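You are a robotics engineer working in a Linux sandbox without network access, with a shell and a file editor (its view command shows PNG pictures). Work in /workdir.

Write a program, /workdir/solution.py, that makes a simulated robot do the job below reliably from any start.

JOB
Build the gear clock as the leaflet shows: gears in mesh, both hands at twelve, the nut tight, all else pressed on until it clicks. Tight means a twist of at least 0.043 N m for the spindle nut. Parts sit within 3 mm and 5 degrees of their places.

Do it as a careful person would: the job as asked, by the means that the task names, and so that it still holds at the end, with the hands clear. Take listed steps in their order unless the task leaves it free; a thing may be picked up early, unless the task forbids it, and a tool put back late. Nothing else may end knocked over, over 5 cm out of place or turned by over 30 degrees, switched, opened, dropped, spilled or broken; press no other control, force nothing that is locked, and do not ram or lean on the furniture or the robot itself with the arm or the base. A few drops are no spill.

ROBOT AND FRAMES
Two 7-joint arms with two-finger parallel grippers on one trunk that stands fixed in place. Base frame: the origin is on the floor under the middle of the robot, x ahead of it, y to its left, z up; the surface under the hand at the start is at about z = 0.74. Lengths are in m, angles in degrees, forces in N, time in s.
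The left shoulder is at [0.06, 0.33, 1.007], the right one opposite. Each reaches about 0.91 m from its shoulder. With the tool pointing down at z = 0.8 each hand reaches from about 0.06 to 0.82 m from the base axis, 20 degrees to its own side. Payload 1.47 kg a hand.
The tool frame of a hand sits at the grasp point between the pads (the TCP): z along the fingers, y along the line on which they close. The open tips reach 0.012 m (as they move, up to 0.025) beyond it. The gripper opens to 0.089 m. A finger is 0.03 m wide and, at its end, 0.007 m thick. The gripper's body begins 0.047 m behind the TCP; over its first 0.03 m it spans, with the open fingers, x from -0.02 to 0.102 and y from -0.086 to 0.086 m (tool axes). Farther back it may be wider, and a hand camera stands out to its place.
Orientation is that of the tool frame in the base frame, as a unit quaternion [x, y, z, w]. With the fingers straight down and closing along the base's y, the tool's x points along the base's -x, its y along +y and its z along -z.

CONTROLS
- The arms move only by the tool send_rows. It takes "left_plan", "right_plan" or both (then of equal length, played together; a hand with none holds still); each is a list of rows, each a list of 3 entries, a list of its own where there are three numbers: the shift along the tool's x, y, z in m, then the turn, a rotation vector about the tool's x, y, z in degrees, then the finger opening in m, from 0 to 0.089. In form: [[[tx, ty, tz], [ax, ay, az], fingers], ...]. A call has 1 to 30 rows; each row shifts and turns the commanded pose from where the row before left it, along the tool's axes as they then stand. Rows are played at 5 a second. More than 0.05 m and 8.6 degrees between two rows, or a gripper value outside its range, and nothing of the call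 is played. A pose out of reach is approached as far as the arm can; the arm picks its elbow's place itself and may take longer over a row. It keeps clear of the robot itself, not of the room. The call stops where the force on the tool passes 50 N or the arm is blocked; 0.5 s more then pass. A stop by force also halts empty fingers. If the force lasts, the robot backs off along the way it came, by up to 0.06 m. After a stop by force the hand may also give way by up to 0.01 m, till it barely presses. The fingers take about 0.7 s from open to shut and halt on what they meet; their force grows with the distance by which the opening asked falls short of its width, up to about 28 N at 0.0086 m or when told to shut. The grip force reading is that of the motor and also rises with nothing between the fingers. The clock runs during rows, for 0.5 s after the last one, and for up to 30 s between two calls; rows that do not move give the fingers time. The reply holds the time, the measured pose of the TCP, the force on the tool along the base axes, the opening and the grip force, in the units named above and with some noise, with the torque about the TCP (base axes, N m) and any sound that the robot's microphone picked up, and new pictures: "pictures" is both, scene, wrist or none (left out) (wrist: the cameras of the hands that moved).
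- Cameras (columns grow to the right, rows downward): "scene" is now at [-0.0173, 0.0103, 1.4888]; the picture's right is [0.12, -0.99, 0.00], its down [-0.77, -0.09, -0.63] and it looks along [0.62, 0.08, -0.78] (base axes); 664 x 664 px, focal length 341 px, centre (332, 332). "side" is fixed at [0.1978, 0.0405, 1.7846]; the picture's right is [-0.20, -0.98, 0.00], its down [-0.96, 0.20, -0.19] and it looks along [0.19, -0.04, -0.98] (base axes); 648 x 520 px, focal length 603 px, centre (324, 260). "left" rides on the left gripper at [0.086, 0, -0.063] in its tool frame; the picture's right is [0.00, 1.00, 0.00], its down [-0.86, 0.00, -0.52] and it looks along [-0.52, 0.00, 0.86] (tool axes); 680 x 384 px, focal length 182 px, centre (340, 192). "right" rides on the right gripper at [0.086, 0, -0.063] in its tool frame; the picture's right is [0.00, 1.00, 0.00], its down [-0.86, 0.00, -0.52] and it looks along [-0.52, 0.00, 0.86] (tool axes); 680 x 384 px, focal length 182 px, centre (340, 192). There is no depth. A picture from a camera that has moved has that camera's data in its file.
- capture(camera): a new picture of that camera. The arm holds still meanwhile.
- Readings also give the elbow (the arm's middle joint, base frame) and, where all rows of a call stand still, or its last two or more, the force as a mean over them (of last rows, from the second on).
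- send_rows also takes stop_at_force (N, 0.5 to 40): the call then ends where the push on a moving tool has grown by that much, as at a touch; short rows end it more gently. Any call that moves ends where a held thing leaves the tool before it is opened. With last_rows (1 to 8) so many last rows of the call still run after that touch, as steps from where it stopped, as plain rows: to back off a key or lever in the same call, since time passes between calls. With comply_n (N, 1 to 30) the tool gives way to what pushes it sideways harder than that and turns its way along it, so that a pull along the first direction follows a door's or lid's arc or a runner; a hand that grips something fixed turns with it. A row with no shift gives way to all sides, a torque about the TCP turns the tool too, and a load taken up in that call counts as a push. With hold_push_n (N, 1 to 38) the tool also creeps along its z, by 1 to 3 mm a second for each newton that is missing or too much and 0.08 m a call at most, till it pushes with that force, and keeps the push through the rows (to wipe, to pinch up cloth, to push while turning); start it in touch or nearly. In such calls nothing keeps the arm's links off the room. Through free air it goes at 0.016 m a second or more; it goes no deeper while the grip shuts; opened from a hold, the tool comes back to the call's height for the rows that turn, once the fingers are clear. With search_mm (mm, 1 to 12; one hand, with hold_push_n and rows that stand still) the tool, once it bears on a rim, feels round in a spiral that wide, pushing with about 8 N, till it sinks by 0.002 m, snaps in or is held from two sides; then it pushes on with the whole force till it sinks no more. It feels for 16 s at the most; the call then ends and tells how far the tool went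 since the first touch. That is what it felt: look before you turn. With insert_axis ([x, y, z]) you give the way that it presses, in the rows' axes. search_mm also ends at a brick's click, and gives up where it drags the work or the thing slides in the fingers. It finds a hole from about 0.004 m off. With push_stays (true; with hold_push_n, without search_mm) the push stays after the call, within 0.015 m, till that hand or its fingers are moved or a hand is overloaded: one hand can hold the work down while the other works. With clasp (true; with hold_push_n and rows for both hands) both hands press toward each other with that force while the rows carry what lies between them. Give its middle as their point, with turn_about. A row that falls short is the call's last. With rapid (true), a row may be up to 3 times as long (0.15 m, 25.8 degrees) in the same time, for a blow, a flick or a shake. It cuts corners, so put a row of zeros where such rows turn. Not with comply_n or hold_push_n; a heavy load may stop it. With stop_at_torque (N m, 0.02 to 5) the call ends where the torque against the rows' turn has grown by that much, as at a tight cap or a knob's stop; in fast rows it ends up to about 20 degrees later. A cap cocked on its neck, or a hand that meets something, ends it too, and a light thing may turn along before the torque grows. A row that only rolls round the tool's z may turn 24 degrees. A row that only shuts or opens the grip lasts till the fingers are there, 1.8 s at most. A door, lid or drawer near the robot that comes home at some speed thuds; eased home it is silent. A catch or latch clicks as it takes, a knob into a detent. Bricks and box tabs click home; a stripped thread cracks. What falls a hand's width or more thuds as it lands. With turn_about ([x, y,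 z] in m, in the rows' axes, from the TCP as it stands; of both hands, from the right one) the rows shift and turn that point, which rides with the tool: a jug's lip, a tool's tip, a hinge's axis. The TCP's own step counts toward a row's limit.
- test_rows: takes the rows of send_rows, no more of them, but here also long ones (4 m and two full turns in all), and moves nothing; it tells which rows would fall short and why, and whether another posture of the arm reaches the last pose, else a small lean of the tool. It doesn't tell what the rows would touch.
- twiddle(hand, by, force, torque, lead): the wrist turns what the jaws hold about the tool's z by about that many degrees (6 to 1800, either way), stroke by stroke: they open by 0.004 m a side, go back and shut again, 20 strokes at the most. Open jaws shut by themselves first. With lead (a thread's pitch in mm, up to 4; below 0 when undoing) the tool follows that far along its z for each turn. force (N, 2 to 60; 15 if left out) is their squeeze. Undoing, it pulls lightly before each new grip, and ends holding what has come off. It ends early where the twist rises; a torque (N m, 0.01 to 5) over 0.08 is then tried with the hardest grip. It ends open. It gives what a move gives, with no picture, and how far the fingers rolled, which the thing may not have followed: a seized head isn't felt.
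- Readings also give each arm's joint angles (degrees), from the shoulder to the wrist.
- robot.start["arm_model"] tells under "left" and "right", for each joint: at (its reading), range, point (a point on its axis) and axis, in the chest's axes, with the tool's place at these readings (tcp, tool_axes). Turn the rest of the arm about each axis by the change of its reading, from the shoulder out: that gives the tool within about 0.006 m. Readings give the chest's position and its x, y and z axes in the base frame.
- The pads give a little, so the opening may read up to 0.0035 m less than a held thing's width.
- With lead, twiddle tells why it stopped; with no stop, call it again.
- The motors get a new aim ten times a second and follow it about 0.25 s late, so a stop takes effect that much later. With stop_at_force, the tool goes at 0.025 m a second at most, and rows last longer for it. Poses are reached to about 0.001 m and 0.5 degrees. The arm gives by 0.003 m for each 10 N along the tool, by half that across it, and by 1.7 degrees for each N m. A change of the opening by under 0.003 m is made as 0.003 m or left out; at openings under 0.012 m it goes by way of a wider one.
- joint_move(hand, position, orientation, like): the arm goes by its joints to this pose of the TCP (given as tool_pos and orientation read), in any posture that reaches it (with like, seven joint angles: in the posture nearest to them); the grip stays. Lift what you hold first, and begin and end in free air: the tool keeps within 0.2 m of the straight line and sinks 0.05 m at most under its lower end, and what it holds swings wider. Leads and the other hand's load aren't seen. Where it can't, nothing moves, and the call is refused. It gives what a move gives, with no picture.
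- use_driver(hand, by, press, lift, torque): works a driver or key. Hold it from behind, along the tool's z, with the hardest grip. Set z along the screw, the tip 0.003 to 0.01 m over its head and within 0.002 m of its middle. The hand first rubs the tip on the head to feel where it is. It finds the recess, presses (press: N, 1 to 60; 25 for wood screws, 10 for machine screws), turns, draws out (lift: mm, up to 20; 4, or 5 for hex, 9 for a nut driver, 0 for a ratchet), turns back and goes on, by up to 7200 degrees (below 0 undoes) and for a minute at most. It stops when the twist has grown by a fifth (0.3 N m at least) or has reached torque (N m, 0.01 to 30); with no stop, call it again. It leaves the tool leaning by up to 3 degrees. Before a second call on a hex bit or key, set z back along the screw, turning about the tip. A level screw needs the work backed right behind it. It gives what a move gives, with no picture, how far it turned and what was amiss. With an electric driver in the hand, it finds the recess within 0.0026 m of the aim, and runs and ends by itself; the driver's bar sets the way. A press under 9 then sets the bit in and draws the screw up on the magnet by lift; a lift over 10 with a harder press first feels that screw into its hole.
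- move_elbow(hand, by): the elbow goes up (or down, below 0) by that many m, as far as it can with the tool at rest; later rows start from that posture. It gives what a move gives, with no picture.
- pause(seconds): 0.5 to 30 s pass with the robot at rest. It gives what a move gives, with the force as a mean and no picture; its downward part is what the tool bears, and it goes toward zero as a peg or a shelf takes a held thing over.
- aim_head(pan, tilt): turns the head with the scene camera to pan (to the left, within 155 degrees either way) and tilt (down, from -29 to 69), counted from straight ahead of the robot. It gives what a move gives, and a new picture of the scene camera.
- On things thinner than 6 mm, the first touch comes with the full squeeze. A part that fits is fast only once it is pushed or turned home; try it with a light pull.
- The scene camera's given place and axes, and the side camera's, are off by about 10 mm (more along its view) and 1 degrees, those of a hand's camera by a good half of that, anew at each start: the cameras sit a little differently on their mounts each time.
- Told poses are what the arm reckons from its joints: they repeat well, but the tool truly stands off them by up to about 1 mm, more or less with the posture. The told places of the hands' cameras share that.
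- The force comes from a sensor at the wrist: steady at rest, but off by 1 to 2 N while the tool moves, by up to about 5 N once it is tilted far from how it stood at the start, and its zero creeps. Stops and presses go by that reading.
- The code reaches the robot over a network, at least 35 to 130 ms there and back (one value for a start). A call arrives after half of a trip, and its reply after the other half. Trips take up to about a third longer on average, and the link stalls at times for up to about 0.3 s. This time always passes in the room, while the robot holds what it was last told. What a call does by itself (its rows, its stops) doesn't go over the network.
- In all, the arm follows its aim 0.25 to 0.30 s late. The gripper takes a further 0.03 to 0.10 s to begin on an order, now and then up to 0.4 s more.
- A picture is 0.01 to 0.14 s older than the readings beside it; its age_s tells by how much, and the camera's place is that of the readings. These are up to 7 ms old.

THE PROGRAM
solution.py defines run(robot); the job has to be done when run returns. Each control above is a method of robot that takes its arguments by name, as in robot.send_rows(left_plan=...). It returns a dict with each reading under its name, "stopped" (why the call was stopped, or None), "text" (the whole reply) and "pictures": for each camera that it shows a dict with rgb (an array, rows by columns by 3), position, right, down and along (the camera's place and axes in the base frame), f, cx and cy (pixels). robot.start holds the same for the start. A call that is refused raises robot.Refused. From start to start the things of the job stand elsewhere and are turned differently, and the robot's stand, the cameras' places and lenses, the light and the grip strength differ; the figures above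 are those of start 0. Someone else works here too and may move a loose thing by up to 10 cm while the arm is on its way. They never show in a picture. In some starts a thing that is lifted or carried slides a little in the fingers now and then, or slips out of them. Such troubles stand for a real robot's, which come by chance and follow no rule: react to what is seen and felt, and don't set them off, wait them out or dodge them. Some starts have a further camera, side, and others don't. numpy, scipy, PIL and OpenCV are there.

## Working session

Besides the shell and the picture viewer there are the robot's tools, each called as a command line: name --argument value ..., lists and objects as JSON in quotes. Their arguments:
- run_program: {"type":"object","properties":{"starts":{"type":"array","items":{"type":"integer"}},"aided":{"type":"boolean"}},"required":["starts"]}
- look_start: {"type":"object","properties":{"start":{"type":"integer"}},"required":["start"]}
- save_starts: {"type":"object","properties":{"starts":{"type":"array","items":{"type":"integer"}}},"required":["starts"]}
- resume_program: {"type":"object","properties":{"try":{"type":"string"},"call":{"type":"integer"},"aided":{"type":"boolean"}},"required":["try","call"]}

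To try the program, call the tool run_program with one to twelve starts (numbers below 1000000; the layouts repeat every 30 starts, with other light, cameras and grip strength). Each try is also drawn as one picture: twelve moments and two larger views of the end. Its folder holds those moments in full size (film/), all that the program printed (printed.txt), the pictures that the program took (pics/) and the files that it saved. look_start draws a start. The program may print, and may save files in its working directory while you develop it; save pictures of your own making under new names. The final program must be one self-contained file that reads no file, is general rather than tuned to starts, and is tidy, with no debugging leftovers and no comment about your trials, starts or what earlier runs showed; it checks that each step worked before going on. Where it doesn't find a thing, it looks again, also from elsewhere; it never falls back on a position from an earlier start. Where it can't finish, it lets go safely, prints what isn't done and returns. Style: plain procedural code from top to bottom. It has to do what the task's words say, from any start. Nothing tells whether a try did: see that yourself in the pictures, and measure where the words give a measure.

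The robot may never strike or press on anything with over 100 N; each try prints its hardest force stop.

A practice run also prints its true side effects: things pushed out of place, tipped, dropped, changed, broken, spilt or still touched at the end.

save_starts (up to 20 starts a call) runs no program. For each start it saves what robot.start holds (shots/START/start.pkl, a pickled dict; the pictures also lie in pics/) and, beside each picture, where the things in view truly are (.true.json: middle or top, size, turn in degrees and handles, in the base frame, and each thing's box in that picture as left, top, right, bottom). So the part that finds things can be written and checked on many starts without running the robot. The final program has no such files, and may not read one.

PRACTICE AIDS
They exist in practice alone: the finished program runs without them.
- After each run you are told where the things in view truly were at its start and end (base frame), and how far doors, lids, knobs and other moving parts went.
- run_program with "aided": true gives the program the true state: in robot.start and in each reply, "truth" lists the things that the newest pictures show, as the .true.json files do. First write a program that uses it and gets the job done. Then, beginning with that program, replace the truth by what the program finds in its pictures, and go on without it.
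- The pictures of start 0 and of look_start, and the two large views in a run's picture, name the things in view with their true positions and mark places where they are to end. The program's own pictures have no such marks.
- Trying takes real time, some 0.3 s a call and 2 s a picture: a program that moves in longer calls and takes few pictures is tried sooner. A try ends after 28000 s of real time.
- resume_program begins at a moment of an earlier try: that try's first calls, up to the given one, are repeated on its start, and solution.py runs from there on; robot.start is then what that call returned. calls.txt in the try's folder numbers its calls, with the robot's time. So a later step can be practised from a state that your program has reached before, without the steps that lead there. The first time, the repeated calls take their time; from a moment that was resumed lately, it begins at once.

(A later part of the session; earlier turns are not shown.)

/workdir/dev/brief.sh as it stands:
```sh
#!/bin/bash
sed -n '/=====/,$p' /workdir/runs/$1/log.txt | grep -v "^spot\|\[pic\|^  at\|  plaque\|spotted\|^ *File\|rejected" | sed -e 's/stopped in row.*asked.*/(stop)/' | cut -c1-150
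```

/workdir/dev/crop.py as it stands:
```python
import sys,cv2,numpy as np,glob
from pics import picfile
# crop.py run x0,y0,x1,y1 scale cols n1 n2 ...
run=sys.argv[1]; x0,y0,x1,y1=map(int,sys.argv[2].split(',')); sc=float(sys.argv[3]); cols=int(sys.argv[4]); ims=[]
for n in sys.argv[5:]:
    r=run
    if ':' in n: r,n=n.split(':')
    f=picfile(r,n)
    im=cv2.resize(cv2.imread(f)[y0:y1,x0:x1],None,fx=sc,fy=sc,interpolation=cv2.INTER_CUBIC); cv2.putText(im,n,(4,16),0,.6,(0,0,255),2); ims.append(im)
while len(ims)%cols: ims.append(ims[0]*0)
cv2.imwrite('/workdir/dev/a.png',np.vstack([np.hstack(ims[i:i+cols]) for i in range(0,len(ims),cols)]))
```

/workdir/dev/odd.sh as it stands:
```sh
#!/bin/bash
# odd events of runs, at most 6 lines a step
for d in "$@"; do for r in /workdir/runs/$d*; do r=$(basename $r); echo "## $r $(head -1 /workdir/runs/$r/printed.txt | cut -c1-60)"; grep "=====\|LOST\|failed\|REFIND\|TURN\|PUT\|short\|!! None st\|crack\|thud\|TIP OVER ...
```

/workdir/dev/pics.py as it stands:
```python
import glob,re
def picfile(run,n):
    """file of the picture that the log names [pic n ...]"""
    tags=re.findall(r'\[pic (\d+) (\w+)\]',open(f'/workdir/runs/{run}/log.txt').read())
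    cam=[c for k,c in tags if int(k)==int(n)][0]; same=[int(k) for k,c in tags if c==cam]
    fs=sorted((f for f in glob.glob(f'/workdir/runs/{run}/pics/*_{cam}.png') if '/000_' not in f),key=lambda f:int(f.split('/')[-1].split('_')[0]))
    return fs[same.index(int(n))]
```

run_program --starts '[11,2,5,6,9,12,14,15,17,19]'

```text
start 11: the program ran to its end; ended at 1736 s after 1126 calls; force stops 0; side effects: none; picture: runs/032_start11/film.png
truly, at the start (base frame, m): clock plaque middle [0.59, 0.063, 0.764], turned 163.0 degrees; brass gear middle [0.503, 0.268, 0.752], turned 30.0 degrees; silver gear middle [0.49, 0.347, 0.752], turned -5.0 degrees; copper gear middle [0.571, 0.36, 0.752], turned 16.0 degrees; black gear middle [0.584, 0.28, 0.752], turned -12.0 degrees; red axle cap middle [0.464, 0.414, 0.752], turned -82.0 degrees; red axle cap middle [0.51, 0.42, 0.752], turned -82.0 degrees; red axle cap middle [0.555, 0.427, 0.752], turned -82.0 degrees; red axle cap middle [0.601, 0.433, 0.752], turned -82.0 degrees; hour pearl middle [0.472, -0.17, 0.753], turned -76.0 degrees; hour pearl middle [0.484, -0.221, 0.753], turned -76.0 degrees; hour pearl middle [0.496, -0.271, 0.753], turned -76.0 degrees; hour pearl middle [0.509, -0.322, 0.753], turned -76.0 degrees; cream rose stud middle [0.537, -0.21, 0.756], turned -76.0 degrees; pink rose stud middle [0.564, -0.323, 0.756], turned -76.0 degrees; brown rose stud middle [0.523, -0.153, 0.756], turned -76.0 degrees
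truly, at the end (base frame, m): clock plaque middle [0.567, 0.063, 0.764], turned 159.0 degrees; brass gear middle [0.514, 0.042, 0.766], turned 7.0 degrees; silver gear middle [0.484, 0.07, 0.766], turned 4.0 degrees; copper gear middle [0.5, 0.104, 0.766], turned 21.0 degrees; black gear middle [0.537, 0.103, 0.766], turned -17.0 degrees; red axle cap middle [0.537, 0.103, 0.779], turned -122.0 degrees; red axle cap middle [0.5, 0.104, 0.779], turned -118.0 degrees; red axle cap middle [0.483, 0.07, 0.779], turned -127.0 degrees; red axle cap middle [0.514, 0.043, 0.779], turned -128.0 degrees; hour pearl middle [0.603, -0.005, 0.768], turned -64.0 degrees; hour pearl middle [0.576, 0.055, 0.768], turned -60.0 degrees; hour pearl middle [0.637, 0.082, 0.768], turned -61.0 degrees; hour pearl middle [0.664, 0.021, 0.768], turned -68.0 degrees; cream rose stud middle [0.544, 0.003, 0.768], turned -46.0 degrees; pink rose stud middle [0.451, 0.046, 0.768], turned -29.0 degrees; brown rose stud middle [0.492, 0.152, 0.768], turned -49.0 degrees
The clock is built.

start 2: the program ran to its end; ended at 1522 s after 950 calls; force stops 0; side effects: none; picture: runs/032_start2/film.png
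truly, at the start (base frame, m): clock plaque middle [0.483, 0.008, 0.764], turned -100.0 degrees; brass gear middle [0.418, 0.227, 0.752], turned 22.0 degrees; silver gear middle [0.416, 0.307, 0.752], turned -13.0 degrees; copper gear middle [0.498, 0.309, 0.752], turned 8.0 degrees; black gear middle [0.5, 0.227, 0.752], turned -20.0 degrees; red axle cap middle [0.4, 0.377, 0.752], turned -90.0 degrees; red axle cap middle [0.446, 0.377, 0.752], turned -90.0 degrees; red axle cap middle [0.492, 0.377, 0.752], turned -90.0 degrees; red axle cap middle [0.538, 0.377, 0.752], turned -90.0 degrees; hour pearl middle [0.402, -0.195, 0.753], turned -90.0 degrees; hour pearl middle [0.402, -0.247, 0.753], turned -90.0 degrees; hour pearl middle [0.402, -0.299, 0.753], turned -90.0 degrees; hour pearl middle [0.402, -0.351, 0.753], turned -90.0 degrees; cream rose stud middle [0.456, -0.249, 0.756], turned -90.0 degrees; pink rose stud middle [0.456, -0.365, 0.756], turned -90.0 degrees; brown rose stud middle [0.456, -0.191, 0.756], turned -90.0 degrees
truly, at the end (base frame, m): clock plaque middle [0.478, 0.002, 0.764], turned -99.0 degrees; brass gear middle [0.509, -0.045, 0.766], turned 1.0 degrees; silver gear middle [0.49, -0.081, 0.766], turned -65.0 degrees; copper gear middle [0.453, -0.072, 0.766], turned -25.0 degrees; black gear middle [0.446, -0.036, 0.766], turned -29.0 degrees; red axle cap middle [0.446, -0.036, 0.78], turned -129.0 degrees; red axle cap middle [0.453, -0.072, 0.779], turned -138.0 degrees; red axle cap middle [0.49, -0.082, 0.78], turned -135.0 degrees; red axle cap middle [0.509, -0.045, 0.779], turned -131.0 degrees; hour pearl middle [0.484, 0.012, 0.768], turned -69.0 degrees; hour pearl middle [0.538, 0.051, 0.768], turned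 -58.0 degrees; hour pearl middle [0.445, 0.066, 0.768], turned -46.0 degrees; hour pearl middle [0.498, 0.105, 0.768], turned -33.0 degrees; cream rose stud middle [0.541, -0.007, 0.768], turned -67.0 degrees; pink rose stud middle [0.519, -0.108, 0.768], turned -14.0 degrees; brown rose stud middle [0.407, -0.09, 0.768], turned -58.0 degrees
The clock is built.

start 5: the program ran to its end; ended at 1691 s after 1086 calls; force stops 0; side effects: none; picture: runs/032_start5/film.png
truly, at the start (base frame, m): clock plaque middle [0.421, 0.105, 0.764], turned -86.0 degrees; brass gear middle [0.368, 0.327, 0.752], turned 22.0 degrees; silver gear middle [0.366, 0.407, 0.752], turned -13.0 degrees; copper gear middle [0.448, 0.409, 0.752], turned 8.0 degrees; black gear middle [0.45, 0.327, 0.752], turned -20.0 degrees; red axle cap middle [0.35, 0.477, 0.752], turned -90.0 degrees; red axle cap middle [0.396, 0.477, 0.752], turned -90.0 degrees; red axle cap middle [0.442, 0.477, 0.752], turned -90.0 degrees; red axle cap middle [0.488, 0.477, 0.752], turned -90.0 degrees; hour pearl middle [0.352, -0.095, 0.753], turned -90.0 degrees; hour pearl middle [0.352, -0.147, 0.753], turned -90.0 degrees; hour pearl middle [0.352, -0.199, 0.753], turned -90.0 degrees; hour pearl middle [0.352, -0.251, 0.753], turned -90.0 degrees; cream rose stud middle [0.406, -0.149, 0.756], turned -90.0 degrees; pink rose stud middle [0.406, -0.265, 0.756], turned -90.0 degrees; brown rose stud middle [0.406, -0.091, 0.756], turned -90.0 degrees
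truly, at the end (base frame, m): clock plaque middle [0.421, 0.102, 0.764], turned -86.0 degrees; brass gear middle [0.462, 0.063, 0.766], turned -17.0 degrees; silver gear middle [0.451, 0.023, 0.766], turned -67.0 degrees; copper gear middle [0.412, 0.024, 0.766], turned -26.0 degrees; black gear middle [0.398, 0.057, 0.766], turned -32.0 degrees; red axle cap middle [0.397, 0.057, 0.779], turned -157.0 degrees; red axle cap middle [0.412, 0.024, 0.779], turned -152.0 degrees; red axle cap middle [0.462, 0.063, 0.779], turned -147.0 degrees; red axle cap middle [0.45, 0.023, 0.779], turned -148.0 degrees; hour pearl middle [0.417, 0.207, 0.768], turned -89.0 degrees; hour pearl middle [0.468, 0.163, 0.768], turned -86.0 degrees; hour pearl middle [0.424, 0.113, 0.768], turned -82.0 degrees; hour pearl middle [0.374, 0.157, 0.768], turned -67.0 degrees; cream rose stud middle [0.484, 0.107, 0.768], turned -71.0 degrees; pink rose stud middle [0.485, 0.004, 0.768], turned -5.0 degrees; brown rose stud middle [0.372, -0.004, 0.768], turned -81.0 degrees
The clock is built.

start 6: the program ran to its end; ended at 1478 s after 974 calls; force stops 0; side effects: none; picture: runs/032_start6/film.png
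truly, at the start (base frame, m): clock plaque middle [0.49, 0.005, 0.764], turned -81.0 degrees; brass gear middle [0.418, 0.227, 0.752], turned 22.0 degrees; silver gear middle [0.416, 0.307, 0.752], turned -13.0 degrees; copper gear middle [0.498, 0.309, 0.752], turned 8.0 degrees; black gear middle [0.5, 0.227, 0.752], turned -20.0 degrees; red axle cap middle [0.4, 0.377, 0.752], turned -90.0 degrees; red axle cap middle [0.446, 0.377, 0.752], turned -90.0 degrees; red axle cap middle [0.492, 0.377, 0.752], turned -90.0 degrees; red axle cap middle [0.538, 0.377, 0.752], turned -90.0 degrees; hour pearl middle [0.402, -0.195, 0.753], turned -90.0 degrees; hour pearl middle [0.402, -0.247, 0.753], turned -90.0 degrees; hour pearl middle [0.402, -0.299, 0.753], turned -90.0 degrees; hour pearl middle [0.402, -0.351, 0.753], turned -90.0 degrees; cream rose stud middle [0.456, -0.249, 0.756], turned -90.0 degrees; pink rose stud middle [0.456, -0.365, 0.756], turned -90.0 degrees; brown rose stud middle [0.456, -0.191, 0.756], turned -90.0 degrees
truly, at the end (base frame, m): clock plaque middle [0.49, 0.005, 0.764], turned -81.0 degrees; brass gear middle [0.534, -0.03, 0.766], turned 3.0 degrees; silver gear middle [0.527, -0.071, 0.766], turned -88.0 degrees; copper gear middle [0.489, -0.073, 0.766], turned -3.0 degrees; black gear middle [0.471, -0.042, 0.766], turned -16.0 degrees; red axle cap middle [0.471, -0.042, 0.78], turned -136.0 degrees; red axle cap middle [0.489, -0.074, 0.78], turned -133.0 degrees; red axle cap middle [0.527, -0.071, 0.779], turned -136.0 degrees; red axle cap middle [0.534, -0.03, 0.779], turned -132.0 degrees; hour pearl middle [0.492, 0.017, 0.768], turned -72.0 degrees; hour pearl middle [0.531, 0.071, 0.768], turned -66.0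 degrees; hour pearl middle [0.438, 0.055, 0.768], turned -56.0 degrees; hour pearl middle [0.477, 0.109, 0.768], turned -43.0 degrees; cream rose stud middle [0.553, 0.016, 0.768], turned -52.0 degrees; pink rose stud middle [0.563, -0.087, 0.768], turned -5.0 degrees; brown rose stud middle [0.451, -0.105, 0.768], turned -65.0 degrees
The clock is built.

start 9: the program ran to its end; ended at 1508 s after 930 calls; force stops 0; side effects: none; picture: runs/032_start9/film.png
truly, at the start (base frame, m): clock plaque middle [0.469, -0.045, 0.764], turned 157.0 degrees; brass gear middle [0.426, 0.187, 0.752], turned 16.0 degrees; silver gear middle [0.432, 0.267, 0.752], turned -19.0 degrees; copper gear middle [0.513, 0.261, 0.752], turned 2.0 degrees; black gear middle [0.507, 0.179, 0.752], turned -26.0 degrees; red axle cap middle [0.422, 0.338, 0.752], turned -96.0 degrees; red axle cap middle [0.468, 0.334, 0.752], turned -96.0 degrees; red axle cap middle [0.514, 0.329, 0.752], turned -96.0 degrees; red axle cap middle [0.56, 0.325, 0.752], turned -96.0 degrees; hour pearl middle [0.4, -0.242, 0.753], turned -88.0 degrees; hour pearl middle [0.401, -0.294, 0.753], turned -88.0 degrees; hour pearl middle [0.403, -0.346, 0.753], turned -88.0 degrees; hour pearl middle [0.404, -0.398, 0.753], turned -88.0 degrees; cream rose stud middle [0.455, -0.294, 0.756], turned -88.0 degrees; pink rose stud middle [0.458, -0.41, 0.756], turned -88.0 degrees; brown rose stud middle [0.453, -0.236, 0.756], turned -88.0 degrees
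truly, at the end (base frame, m): clock plaque middle [0.466, -0.045, 0.764], turned 156.0 degrees; brass gear middle [0.412, -0.063, 0.766], turned -1.0 degrees; silver gear middle [0.383, -0.035, 0.766], turned -58.0 degrees; copper gear middle [0.401, -0.002, 0.766], turned 13.0 degrees; black gear middle [0.438, -0.004, 0.766], turned -45.0 degrees; red axle cap middle [0.438, -0.004, 0.78], turned -110.0 degrees; red axle cap middle [0.401, -0.001, 0.779], turned -125.0 degrees; red axle cap middle [0.413, -0.063, 0.78], turned -129.0 degrees; red axle cap middle [0.383, -0.035, 0.779], turned -124.0 degrees; hour pearl middle [0.537, -0.029, 0.768], turned -71.0 degrees; hour pearl middle [0.499, -0.115, 0.768], turned -67.0 degrees; hour pearl middle [0.475, -0.053, 0.768], turned -49.0 degrees; hour pearl middle [0.561, -0.091, 0.768], turned -50.0 degrees; cream rose stud middle [0.441, -0.104, 0.768], turned -59.0 degrees; pink rose stud middle [0.35, -0.057, 0.768], turned -26.0 degrees; brown rose stud middle [0.395, 0.047, 0.768], turned -57.0 degrees
The clock is built.

start 12: the program ran to its end; ended at 1403 s after 937 calls; force stops 0; side effects: none; picture: runs/032_start12/film.png
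truly, at the start (base frame, m): clock plaque middle [0.391, 0.073, 0.764], turned -86.0 degrees; brass gear middle [0.318, 0.277, 0.752], turned 22.0 degrees; silver gear middle [0.316, 0.357, 0.752], turned -13.0 degrees; copper gear middle [0.398, 0.359, 0.752], turned 8.0 degrees; black gear middle [0.4, 0.277, 0.752], turned -20.0 degrees; red axle cap middle [0.3, 0.427, 0.752], turned -90.0 degrees; red axle cap middle [0.346, 0.427, 0.752], turned -90.0 degrees; red axle cap middle [0.392, 0.427, 0.752], turned -90.0 degrees; red axle cap middle [0.438, 0.427, 0.752], turned -90.0 degrees; hour pearl middle [0.293, -0.15, 0.753], turned -85.0 degrees; hour pearl middle [0.297, -0.201, 0.753], turned -85.0 degrees; hour pearl middle [0.301, -0.253, 0.753], turned -85.0 degrees; hour pearl middle [0.305, -0.305, 0.753], turned -85.0 degrees; cream rose stud middle [0.351, -0.199, 0.756], turned -85.0 degrees; pink rose stud middle [0.36, -0.315, 0.756], turned -85.0 degrees; brown rose stud middle [0.346, -0.141, 0.756], turned -85.0 degrees
truly, at the end (base frame, m): clock plaque middle [0.335, 0.044, 0.764], turned -86.0 degrees; brass gear middle [0.376, 0.005, 0.766], turned -22.0 degrees; silver gear middle [0.365, -0.035, 0.766], turned -66.0 degrees; copper gear middle [0.327, -0.034, 0.766], turned -27.0 degrees; black gear middle [0.312, -0.001, 0.766], turned -30.0 degrees; red axle cap middle [0.376, 0.005, 0.779], turned -151.0 degrees; red axle cap middle [0.365, -0.034, 0.779], turned -145.0 degrees; red axle cap middle [0.327, -0.034, 0.779], turned -140.0 degrees; red axle cap middle [0.312, -0.001, 0.779], turned -133.0 degrees; hour pearl middle [0.332, 0.149, 0.768], turned -69.0 degrees; hour pearl middle [0.339, 0.055, 0.768], turned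 -78.0 degrees; hour pearl middle [0.382, 0.106, 0.768], turned -64.0 degrees; hour pearl middle [0.288, 0.099, 0.768], turned -44.0 degrees; cream rose stud middle [0.399, 0.05, 0.768], turned -61.0 degrees; pink rose stud middle [0.4, -0.054, 0.768], turned 7.0 degrees; brown rose stud middle [0.287, -0.062, 0.768], turned -82.0 degrees
The clock is built.

start 14: the program ran to its end; ended at 1423 s after 886 calls; force stops 0; side effects: none; picture: runs/032_start14/film.png
truly, at the start (base frame, m): clock plaque middle [0.489, -0.069, 0.764], turned 15.0 degrees; brass gear middle [0.418, 0.127, 0.752], turned 22.0 degrees; silver gear middle [0.416, 0.207, 0.752], turned -13.0 degrees; copper gear middle [0.498, 0.209, 0.752], turned 8.0 degrees; black gear middle [0.5, 0.127, 0.752], turned -20.0 degrees; red axle cap middle [0.4, 0.277, 0.752], turned -90.0 degrees; red axle cap middle [0.446, 0.277, 0.752], turned -90.0 degrees; red axle cap middle [0.492, 0.277, 0.752], turned -90.0 degrees; red axle cap middle [0.538, 0.277, 0.752], turned -90.0 degrees; hour pearl middle [0.409, -0.286, 0.753], turned -96.0 degrees; hour pearl middle [0.404, -0.337, 0.753], turned -96.0 degrees; hour pearl middle [0.399, -0.389, 0.753], turned -96.0 degrees; hour pearl middle [0.394, -0.441, 0.753], turned -96.0 degrees; cream rose stud middle [0.457, -0.344, 0.756], turned -96.0 degrees; pink rose stud middle [0.446, -0.46, 0.756], turned -96.0 degrees; brown rose stud middle [0.463, -0.287, 0.756], turned -96.0 degrees
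truly, at the end (base frame, m): clock plaque middle [0.488, -0.069, 0.764], turned 15.0 degrees; brass gear middle [0.518, -0.021, 0.766], turned 23.0 degrees; silver gear middle [0.559, -0.025, 0.766], turned -12.0 degrees; copper gear middle [0.566, -0.062, 0.766], turned -19.0 degrees; black gear middle [0.536, -0.083, 0.766], turned -16.0 degrees; red axle cap middle [0.536, -0.083, 0.779], turned -123.0 degrees; red axle cap middle [0.566, -0.062, 0.779], turned -120.0 degrees; red axle cap middle [0.518, -0.021, 0.779], turned -122.0 degrees; red axle cap middle [0.559, -0.024, 0.78], turned -124.0 degrees; hour pearl middle [0.418, -0.035, 0.768], turned -64.0 degrees; hour pearl middle [0.476, -0.068, 0.768], turned -61.0 degrees; hour pearl middle [0.443, -0.125, 0.768], turned -57.0 degrees; hour pearl middle [0.385, -0.092, 0.768], turned -33.0 degrees; cream rose stud middle [0.47, -0.007, 0.768], turned -54.0 degrees; pink rose stud middle [0.571, 0.013, 0.768], turned -101.0 degrees; brown rose stud middle [0.6, -0.096, 0.768], turned -72.0 degrees
The clock is built.

start 15: the program ran to its end; ended at 4422 s after 3170 calls; force stops 0; side effects: none; picture: runs/032_start15/film.png
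truly, at the start (base frame, m): clock plaque middle [0.492, -0.035, 0.764], turned -91.0 degrees; brass gear middle [0.363, 0.176, 0.752], turned 19.0 degrees; silver gear middle [0.365, 0.256, 0.752], turned -16.0 degrees; copper gear middle [0.447, 0.254, 0.752], turned 5.0 degrees; black gear middle [0.445, 0.172, 0.752], turned -23.0 degrees; red axle cap middle [0.352, 0.327, 0.752], turned -93.0 degrees; red axle cap middle [0.398, 0.324, 0.752], turned -93.0 degrees; red axle cap middle [0.444, 0.322, 0.752], turned -93.0 degrees; red axle cap middle [0.49, 0.32, 0.752], turned -93.0 degrees; hour pearl middle [0.355, -0.24, 0.753], turned -94.0 degrees; hour pearl middle [0.352, -0.292, 0.753], turned -94.0 degrees; hour pearl middle [0.348, -0.344, 0.753], turned -94.0 degrees; hour pearl middle [0.345, -0.396, 0.753], turned -94.0 degrees; cream rose stud middle [0.405, -0.297, 0.756], turned -94.0 degrees; pink rose stud middle [0.397, -0.413, 0.756], turned -94.0 degrees; brown rose stud middle [0.409, -0.239, 0.756], turned -94.0 degrees
truly, at the end (base frame, m): clock plaque middle [0.493, -0.035, 0.764], turned -91.0 degrees; brass gear middle [0.53, -0.078, 0.766], turned 22.0 degrees; silver gear middle [0.515, -0.117, 0.766], turned -43.0 degrees; copper gear middle [0.477, -0.112, 0.766], turned -28.0 degrees; black gear middle [0.465, -0.078, 0.766], turned -40.0 degrees; red axle cap middle [0.477, -0.112, 0.779], turned -132.0 degrees; red axle cap middle [0.53, -0.078, 0.779], turned -131.0 degrees; red axle cap middle [0.515, -0.116, 0.779], turned -138.0 degrees; red axle cap middle [0.487, -0.083, 0.764], turned -130.0 degrees; hour pearl middle [0.369, -0.23, 0.753], turned -87.0 degrees; hour pearl middle [0.497, -0.274, 0.751],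 turned -124.0 degrees; hour pearl middle [0.348, -0.344, 0.753], turned -94.0 degrees; hour pearl middle [0.345, -0.396, 0.753], turned -94.0 degrees; cream rose stud middle [0.405, -0.297, 0.756], turned -94.0 degrees; pink rose stud middle [0.397, -0.413, 0.756], turned -94.0 degrees; brown rose stud middle [0.409, -0.239, 0.756], turned -94.0 degrees
Not done: cap, pearl, pearl, pearl, pearl, hour hand, minute hand, nut, cream rose, pink rose, brown rose, teal rose

start 17: the program ran to its end; ended at 1694 s after 1058 calls; force stops 0; side effects: none; picture: runs/032_start17/film.png
truly, at the start (base frame, m): clock plaque middle [0.527, -0.027, 0.764], turned -89.0 degrees; brass gear middle [0.468, 0.177, 0.752], turned 22.0 degrees; silver gear middle [0.466, 0.257, 0.752], turned -13.0 degrees; copper gear middle [0.548, 0.259, 0.752], turned 8.0 degrees; black gear middle [0.55, 0.177, 0.752], turned -20.0 degrees; red axle cap middle [0.45, 0.327, 0.752], turned -90.0 degrees; red axle cap middle [0.496, 0.327, 0.752], turned -90.0 degrees; red axle cap middle [0.542, 0.327, 0.752], turned -90.0 degrees; red axle cap middle [0.588, 0.327, 0.752], turned -90.0 degrees; hour pearl middle [0.452, -0.245, 0.753], turned -90.0 degrees; hour pearl middle [0.452, -0.297, 0.753], turned -90.0 degrees; hour pearl middle [0.452, -0.349, 0.753], turned -90.0 degrees; hour pearl middle [0.452, -0.401, 0.753], turned -90.0 degrees; cream rose stud middle [0.506, -0.299, 0.756], turned -90.0 degrees; pink rose stud middle [0.506, -0.415, 0.756], turned -90.0 degrees; brown rose stud middle [0.506, -0.241, 0.756], turned -90.0 degrees
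truly, at the end (base frame, m): clock plaque middle [0.525, -0.03, 0.764], turned -88.0 degrees; brass gear middle [0.564, -0.07, 0.766], turned 1.0 degrees; silver gear middle [0.552, -0.109, 0.766], turned -35.0 degrees; copper gear middle [0.514, -0.107, 0.766], turned -3.0 degrees; black gear middle [0.5, -0.074, 0.766], turned -32.0 degrees; red axle cap middle [0.514, -0.108, 0.78], turned -138.0 degrees; red axle cap middle [0.5, -0.073, 0.779], turned 40.0 degrees; red axle cap middle [0.552, -0.109, 0.779], turned -101.0 degrees; red axle cap middle [0.564, -0.07, 0.779], turned -126.0 degrees; hour pearl middle [0.528, -0.018, 0.768], turned -71.0 degrees; hour pearl middle [0.573, 0.03, 0.768], turned -62.0 degrees; hour pearl middle [0.48, 0.027, 0.768], turned -49.0 degrees; hour pearl middle [0.525, 0.076, 0.768], turned -39.0 degrees; cream rose stud middle [0.588, -0.026, 0.768], turned -60.0 degrees; pink rose stud middle [0.585, -0.129, 0.768], turned -47.0 degrees; brown rose stud middle [0.472, -0.134, 0.768], turned -67.0 degrees
The clock is built.

start 19: the program ran to its end; ended at 1503 s after 975 calls; force stops 0; side effects: none; picture: runs/032_start19/film.png
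truly, at the start (base frame, m): clock plaque middle [0.48, -0.001, 0.764], turned -90.0 degrees; brass gear middle [0.368, 0.227, 0.752], turned 22.0 degrees; silver gear middle [0.366, 0.307, 0.752], turned -13.0 degrees; copper gear middle [0.448, 0.309, 0.752], turned 8.0 degrees; black gear middle [0.45, 0.227, 0.752], turned -20.0 degrees; red axle cap middle [0.35, 0.377, 0.752], turned -90.0 degrees; red axle cap middle [0.396, 0.377, 0.752], turned -90.0 degrees; red axle cap middle [0.442, 0.377, 0.752], turned -90.0 degrees; red axle cap middle [0.488, 0.377, 0.752], turned -90.0 degrees; hour pearl middle [0.352, -0.195, 0.753], turned -90.0 degrees; hour pearl middle [0.352, -0.247, 0.753], turned -90.0 degrees; hour pearl middle [0.352, -0.299, 0.753], turned -90.0 degrees; hour pearl middle [0.352, -0.351, 0.753], turned -90.0 degrees; cream rose stud middle [0.406, -0.249, 0.756], turned -90.0 degrees; pink rose stud middle [0.406, -0.365, 0.756], turned -90.0 degrees; brown rose stud middle [0.406, -0.191, 0.756], turned -90.0 degrees
truly, at the end (base frame, m): clock plaque middle [0.479, -0.003, 0.764], turned -89.0 degrees; brass gear middle [0.518, -0.044, 0.766], turned -20.0 degrees; silver gear middle [0.504, -0.083, 0.766], turned -44.0 degrees; copper gear middle [0.466, -0.08, 0.766], turned -25.0 degrees; black gear middle [0.454, -0.046, 0.766], turned -7.0 degrees; red axle cap middle [0.518, -0.044, 0.779], turned -142.0 degrees; red axle cap middle [0.453, -0.046, 0.779], turned -137.0 degrees; red axle cap middle [0.466, -0.08, 0.779], turned -137.0 degrees; red axle cap middle [0.504, -0.083, 0.779], turned -135.0 degrees; hour pearl middle [0.482, 0.102, 0.768], turned -92.0 degrees; hour pearl middle [0.53, 0.056, 0.768], turned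 -75.0 degrees; hour pearl middle [0.483, 0.008, 0.768], turned -44.0 degrees; hour pearl middle [0.436, 0.055, 0.768], turned -45.0 degrees; cream rose stud middle [0.543, -0.001, 0.768], turned -68.0 degrees; pink rose stud middle [0.537, -0.104, 0.768], turned -53.0 degrees; brown rose stud middle [0.424, -0.105, 0.768], turned -84.0 degrees
The clock is built.
```

```bash
cd /workdir && M=8 W=100 dev/odd.sh 032 | head -150
```

```text
## 032_start11 The clock is built.
   go short right [548.  68. 909.] [545.   69.9 910.3] [-0.17  0.38 -0.42] [23.1, 36.0, 22.8, 78.9, 
===== brass gear call 45
DRAW plaque [-58   4] 7.8
REFIND plaque
===== pearl call 315
  look again 0
===== pearl call 408
PUT DOWN [ 480.64 -196.95  745.3 ] -33.35
===== pearl call 486
PUT DOWN [ 489.19 -189.64  745.4 ] -47.8
   go short left [ 557.36 -147.77  833.01] [ 561.  -146.8  833.9] [ 0.06 -0.22 -0.6 ] [25.1, 60.0, 3
===== hour hand call 597
TURN on pin -7.63
===== minute hand call 658
TURN on pin -7.13
===== cream rose call 943
  look again 0
===== teal rose call 1058
PUT DOWN [ 514.72 -168.67  745.73] -27.66
## 032_start12 The clock is built.
===== hour hand call 515
  look again 0
TURN on pin 2.73
===== pink rose call 817
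GRASP failed
## 032_start14 The clock is built.
## 032_start15 Not done: cap, pearl, pearl, pearl, pearl, hour hand, minute
===== cap call 156
FASTEN failed
GRASP failed
===== cap call 316
PUT DOWN [ 351.64 -292.76  744.7 ] -32.72
PUT DOWN [ 351.1  -293.47  745.  ] -33.85
PUT DOWN [ 351.91 -294.02  744.7 ] -29.97
PUT DOWN [ 352.13 -294.24  744.9 ] -28.02
PUT DOWN [ 353.03 -295.5   744.9 ] -35.28
PUT DOWN [ 353.19 -295.75  744.9 ] -34.33
PUT DOWN [ 353.01 -295.65  745.  ] -37.31
PUT DOWN [ 352.43 -295.95  744.8 ] -45.35
   ... 28
## 032_start17 The clock is built.
===== cap call 205
GRASP failed
PUT DOWN [499.87  58.13 759.93] 118.96
===== cap call 262
   !!  in row 4 (left hand): the held thing left the tool
   go short left [ 513.62 -105.96  833.  ] [496.5 270.1 833.3] [ -0.23   0.12 -34.35] [12.0, 6.5, -4
LOST 0.0 [496.5 270.1 833.3]
===== cap call 309
GRASP failed
TIP OVER [499.77  58.22 759.68] 92.42 [0.66 0.27 0.43] [ 0.21 -0.08 -0.23] [-28.8, 32.3, 37.7, 127.8
TIP OVER [499.77  58.22 759.68] 92.42 [0.82 0.35 0.2 ] [ 0.07 -0.31 -0.17] [-27.3, 27.2, 40.7, 129.0
   !!  in row 7 (left hand): the held thing left the tool
   go short left [501.04 -71.64 832.38] [501.8 -50.6 832.7] [ 0.11 -0.   -2.73] [14.1, 34.3, 31.7, 9
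LOST 0.0 [501.8 -50.6 832.7]
## 032_start19 The clock is built.
## 032_start2 The clock is built.
===== hour hand call 489
  look again 0
===== pink rose call 815
GRASP failed
===== teal rose call 901
  look again 0
## 032_start5 The clock is built.
===== black gear call 176
TURN on pin 12.1
===== pearl call 435
  look again 0
===== pearl call 570
  look again 0
===== pink rose call 923
GRASP failed
  look again 0
## 032_start6 The clock is built.
===== silver gear call 70
GRASP failed
===== minute hand call 505
TURN on pin -3.78
TURN on pin -3.82
TURN on pin -3.79
===== pink rose call 792
GRASP failed
## 032_start9 The clock is built.
===== cap call 244
GRASP failed
===== hour hand call 472
  look again 0
TURN on pin -10.14
===== minute hand call 535
TURN on pin -9.9
===== cream rose call 766
  look again 0
===== teal rose call 883
  look again 0
  look again 40
```

View /workdir/runs/032_start15/film.png

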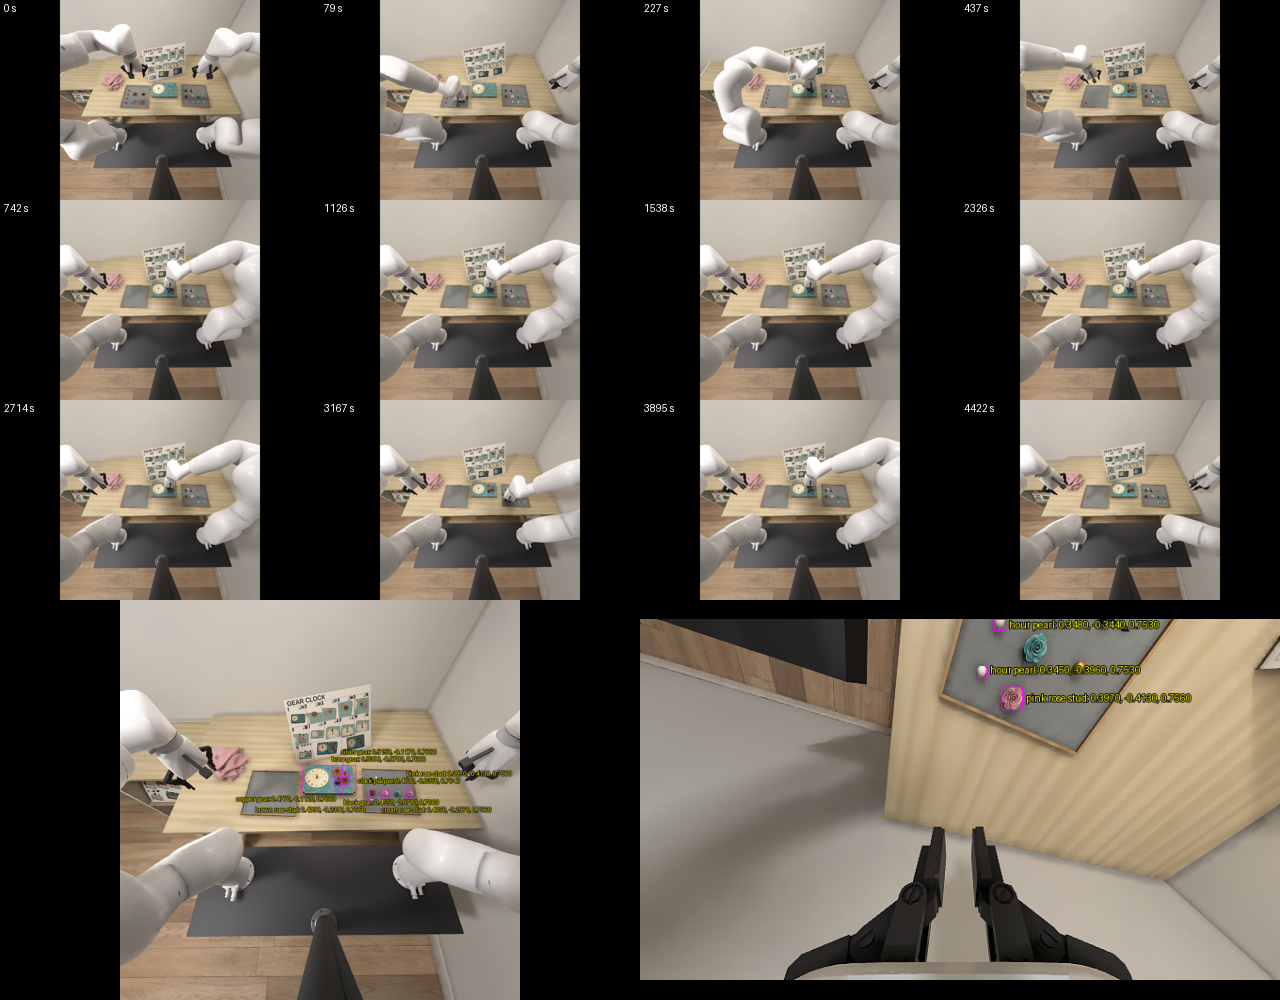

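```bash
cd /workdir && sed -n '/===== cap call 156/,$p' runs/032_start15/log.txt | grep -v "^spot\|^  at\|  plaque\|^ *File" | sed -e 's/stopped in row.*asked.*/(stop)/' | cut -c1-140 | head -150
```

```text
===== cap call 156
  survey (0, 270) left 
  [pic 159 left]
   spotted [489.06 320.59 744.91   0.  ] 0.79 0
   spotted [442.95 322.63 744.91   0.  ] 0.75 0
   spotted [351.17 327.15 744.91   0.  ] 0.71 0
   spotted [397.05 324.92 744.91   0.  ] 0.76 0
  [pic 161 left]
   spotted [489.   320.52 744.91   0.  ] 0.7 0
   spotted [442.97 322.8  744.91   0.  ] 0.72 0
   spotted [397.1  324.99 744.91   0.  ] 0.69 0
  felt -0.01 yaw 29.73 shift 0
  grip 12.8 [  0.01   0.6  -27.8  -29.8 ] [489.   320.52 744.9 ]
  [pic 171 left]
  held [  2.82   0.54 -27.8  -29.8 ] change [ 2.81 -0.06  0.    0.  ] score 0.84
  sunk 2.84 foot 17.46 xy err [ 0.29 -0.23]
  pull -0.1
  sunk 2.74 foot 17.56 xy err [-0.61 -0.62]
  pull 0.3
  sunk 3.04 foot 17.26 xy err [ 0.49 -0.43]
  pushed on: foot 17.06
  [pic 191 left]
  touch: foot 9.65 gap 0.0 False
FASTEN failed
  [pic 202 left]
   spotted [486.45 -82.87 757.71 139.  ] 0.47 62
   spotted [486.45 -82.87 757.71 139.  ] 0.47 62
  [pic 206 left]
   identify [487.24 -82.87 751.71 141.48] 0.51 62 [1.39 0.86 1.48 1.65]
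  felt 6.39 yaw -24.02 shift 0
GRASP failed
  survey (0, 270) left WARY
  [pic 213 left]
   spotted [397.08 325.09 745.01   0.  ] 0.76 0
   spotted [351.18 327.27 745.01   0.  ] 0.75 0
   spotted [443.09 322.87 745.01   0.  ] 0.73 0
   spotted [397.08 325.08 745.01   0.  ] 0.76 0
   spotted [351.18 327.28 745.01   0.  ] 0.75 0
   spotted [443.09 322.87 745.01   0.  ] 0.73 0
  [pic 216 left]
   identify [397.1  325.16 745.01   0.  ] 0.68 0 [2.1  1.47 1.73 1.68]
  felt -0.11 yaw 39.18 shift 0
  grip 12.8 [  0.24   0.6  -28.2  -39.15] [397.11 325.17 744.9 ]
  [pic 227 left]
  held [ -0.78   0.83 -28.2  -39.15] change [-1.02  0.23 -0.    0.  ] score 0.73
  sunk 4.53 foot 15.77 xy err [-0.05  0.06]
  [pic 237 left]
  touch: foot 16.51 gap 0.0 False
   !! snap None
  pressed [-1.7  2.   9.4] foot 15.11 True
===== cap call 247
  survey (0, 270) left WARY
  [pic 250 left]
   spotted [443.12 322.69 745.05   0.  ] 0.75 0
   spotted [351.3  327.1  745.05   0.  ] 0.71 0
   spotted [443.12 322.69 745.05   0.  ] 0.75 0
   spotted [351.3  327.1  745.05   0.  ] 0.71 0
  [pic 253 left]
   identify [443.43 323.04 739.05  -0.  ] 0.69 0 [2.12 1.59 1.77 1.69]
  felt 0.05 yaw 44.96 shift 0
  grip 12.8 [  0.18   0.6  -27.6  -45.03] [443.43 323.03 745.1 ]
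  [pic 264 left]
  held [ -1.34   0.76 -27.6  -45.03] change [-1.53  0.16 -0.    0.  ] score 0.74
  sunk 4.02 foot 16.28 xy err [ 0.11 -0.05]
  [pic 270 left]
  touch: foot 16.34 gap 0.0 False
   !! snap None
  pressed [-1.3  1.7  8.3] foot 15.14 True
===== cap call 280
  survey (0, 270) left WARY
  [pic 283 left]
   spotted [351.36 327.25 744.92   0.  ] 0.71 0
   spotted [351.36 327.25 744.92   0.  ] 0.71 0
  [pic 286 left]
   identify [351.27 327.3  744.92   0.  ] 0.68 0 [2.12 1.48 1.69 1.69]
  felt -0.02 yaw 39.47 shift 0
  grip 12.8 [  0.01   0.6  -27.8  -39.41] [351.27 327.3  744.9 ]
  [pic 297 left]
  held [ -0.59   0.52 -27.8  -39.41] change [-0.6  -0.08 -0.   -0.  ] score 0.57
  sunk 4.04 foot 16.26 xy err [ 0.2  -0.23]
  [pic 307 left]
  touch: foot 16.69 gap 0.0 False
   !! snap None
  pressed [-0.6  1.7  7.5] foot 15.69 True
===== cap call 316
  survey (0, 270) left WARY
  [pic 319 left]
  survey (0, -270) right WARY
  [pic 322 right]
   spotted [ 351.68 -292.39  744.77    0.  ] 0.23 0
  [pic 325 right]
   identify [ 351.64 -292.76  738.77    0.  ] 0.41 0 [1.46 0.77 0.99 1.  ]
  felt -0.07 yaw -32.72 shift 0
  grip 12.1 [ -0.15   0.6  -28.5   32.63] [ 351.64 -292.76  744.7 ]
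  [pic 336 right]
  held [ -0.48   0.2  -28.5   32.63] change [-0.32 -0.4   0.   -0.  ] score 0.3
  sunk 0.03 foot 20.27 xy err [-0.04  0.48]
  pull 0.2
  sunk 0.13 foot 20.17 xy err [-0.2   0.16]
  pull -0.1
  sunk 0.23 foot 20.07 xy err [-0.08 -0.02]
  pull 0.0
  sunk 0.03 foot 20.27 xy err [0.25 0.61]
  pull 0.0
  sunk 0.03 foot 20.27 xy err [-0.17 -0.13]
  pull 0.1
  sunk 0.23 foot 20.07 xy err [-0.15  0.57]
  pull 0.0
  sunk 0.23 foot 20.07 xy err [ 0.53 -1.07]
  pull 0.2
  [pic 370 right]
  held [ -0.36  -0.13 -28.5   32.63] change [ 0.11 -0.33  0.   -0.  ] score 0.36
  sunk 0.46 foot 19.84 xy err [0.53 0.74]
  pull 0.1
  sunk 0.26 foot 20.04 xy err [-1.1  -0.03]
  pull 0.1
  sunk 0.36 foot 19.94 xy err [ 1.46 -0.47]
  pull 0.0
  sunk 0.56 foot 19.74 xy err [-1.44  1.34]
  pull 0.1
  sunk 0.56 foot 19.74 xy err [-0.18 -1.24]
  pull 0.0
  sunk 0.36 foot 19.94 xy err [0.44 0.63]
  pull 0.0
  sunk 0.36 foot 19.94 xy err [ 0.66 -0.55]
  pull 0.0
  [pic 408 right]
  held [ -0.38  -0.32 -28.5   32.63] change [-0.02 -0.19  0.   -0.  ] score 0.23
  sunk 0.68 foot 19.62 xy err [0.82 0.34]
  pull 0.1
  sunk 0.28 foot 20.02 xy err [-2.45  0.81]
  pull -0.1
  sunk 0.18 foot 20.12 xy err [1.75 0.04]
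  pull 0.0
  sunk 0.38 foot 19.92 xy err [-0.06  2.06]
  pull 0.0
  sunk 0.18 foot 20.12 xy err [-1.62 -1.41]
  pull 0.1
  sunk 0.08 foot 20.22 xy err [0.73 1.14]
  pull -0.1
  sunk 0.28 foot 20.02 xy err [ 0.85 -0.96]
  pull 0.3
PUT DOWN [ 351.64 -292.76  744.7 ] -32.72
  [pic 455 right]
   identify [ 351.09 -293.47  739.08    0.  ] 0.42 0 [1.48 0.78 1.   1.02]
  felt -0.08 yaw -33.85 shift 0
  grip 12.1 [ -0.32   0.6  -27.8   33.94] [ 351.1  -293.47  745.  ]
  [pic 466 right]
  held [ -0.6    0.21 -27.8   33.94] change [-0.28 -0.39  0.   -0.  ] score 0.36
  sunk -0.56 foot 20.86 xy err [-0.13  0.33]
```

```bash
cd /workdir/dev && python3 crop.py 032_start15 270,130,410,290 4 3 171 191 227 202 206 264
```

```text
(no output)
```

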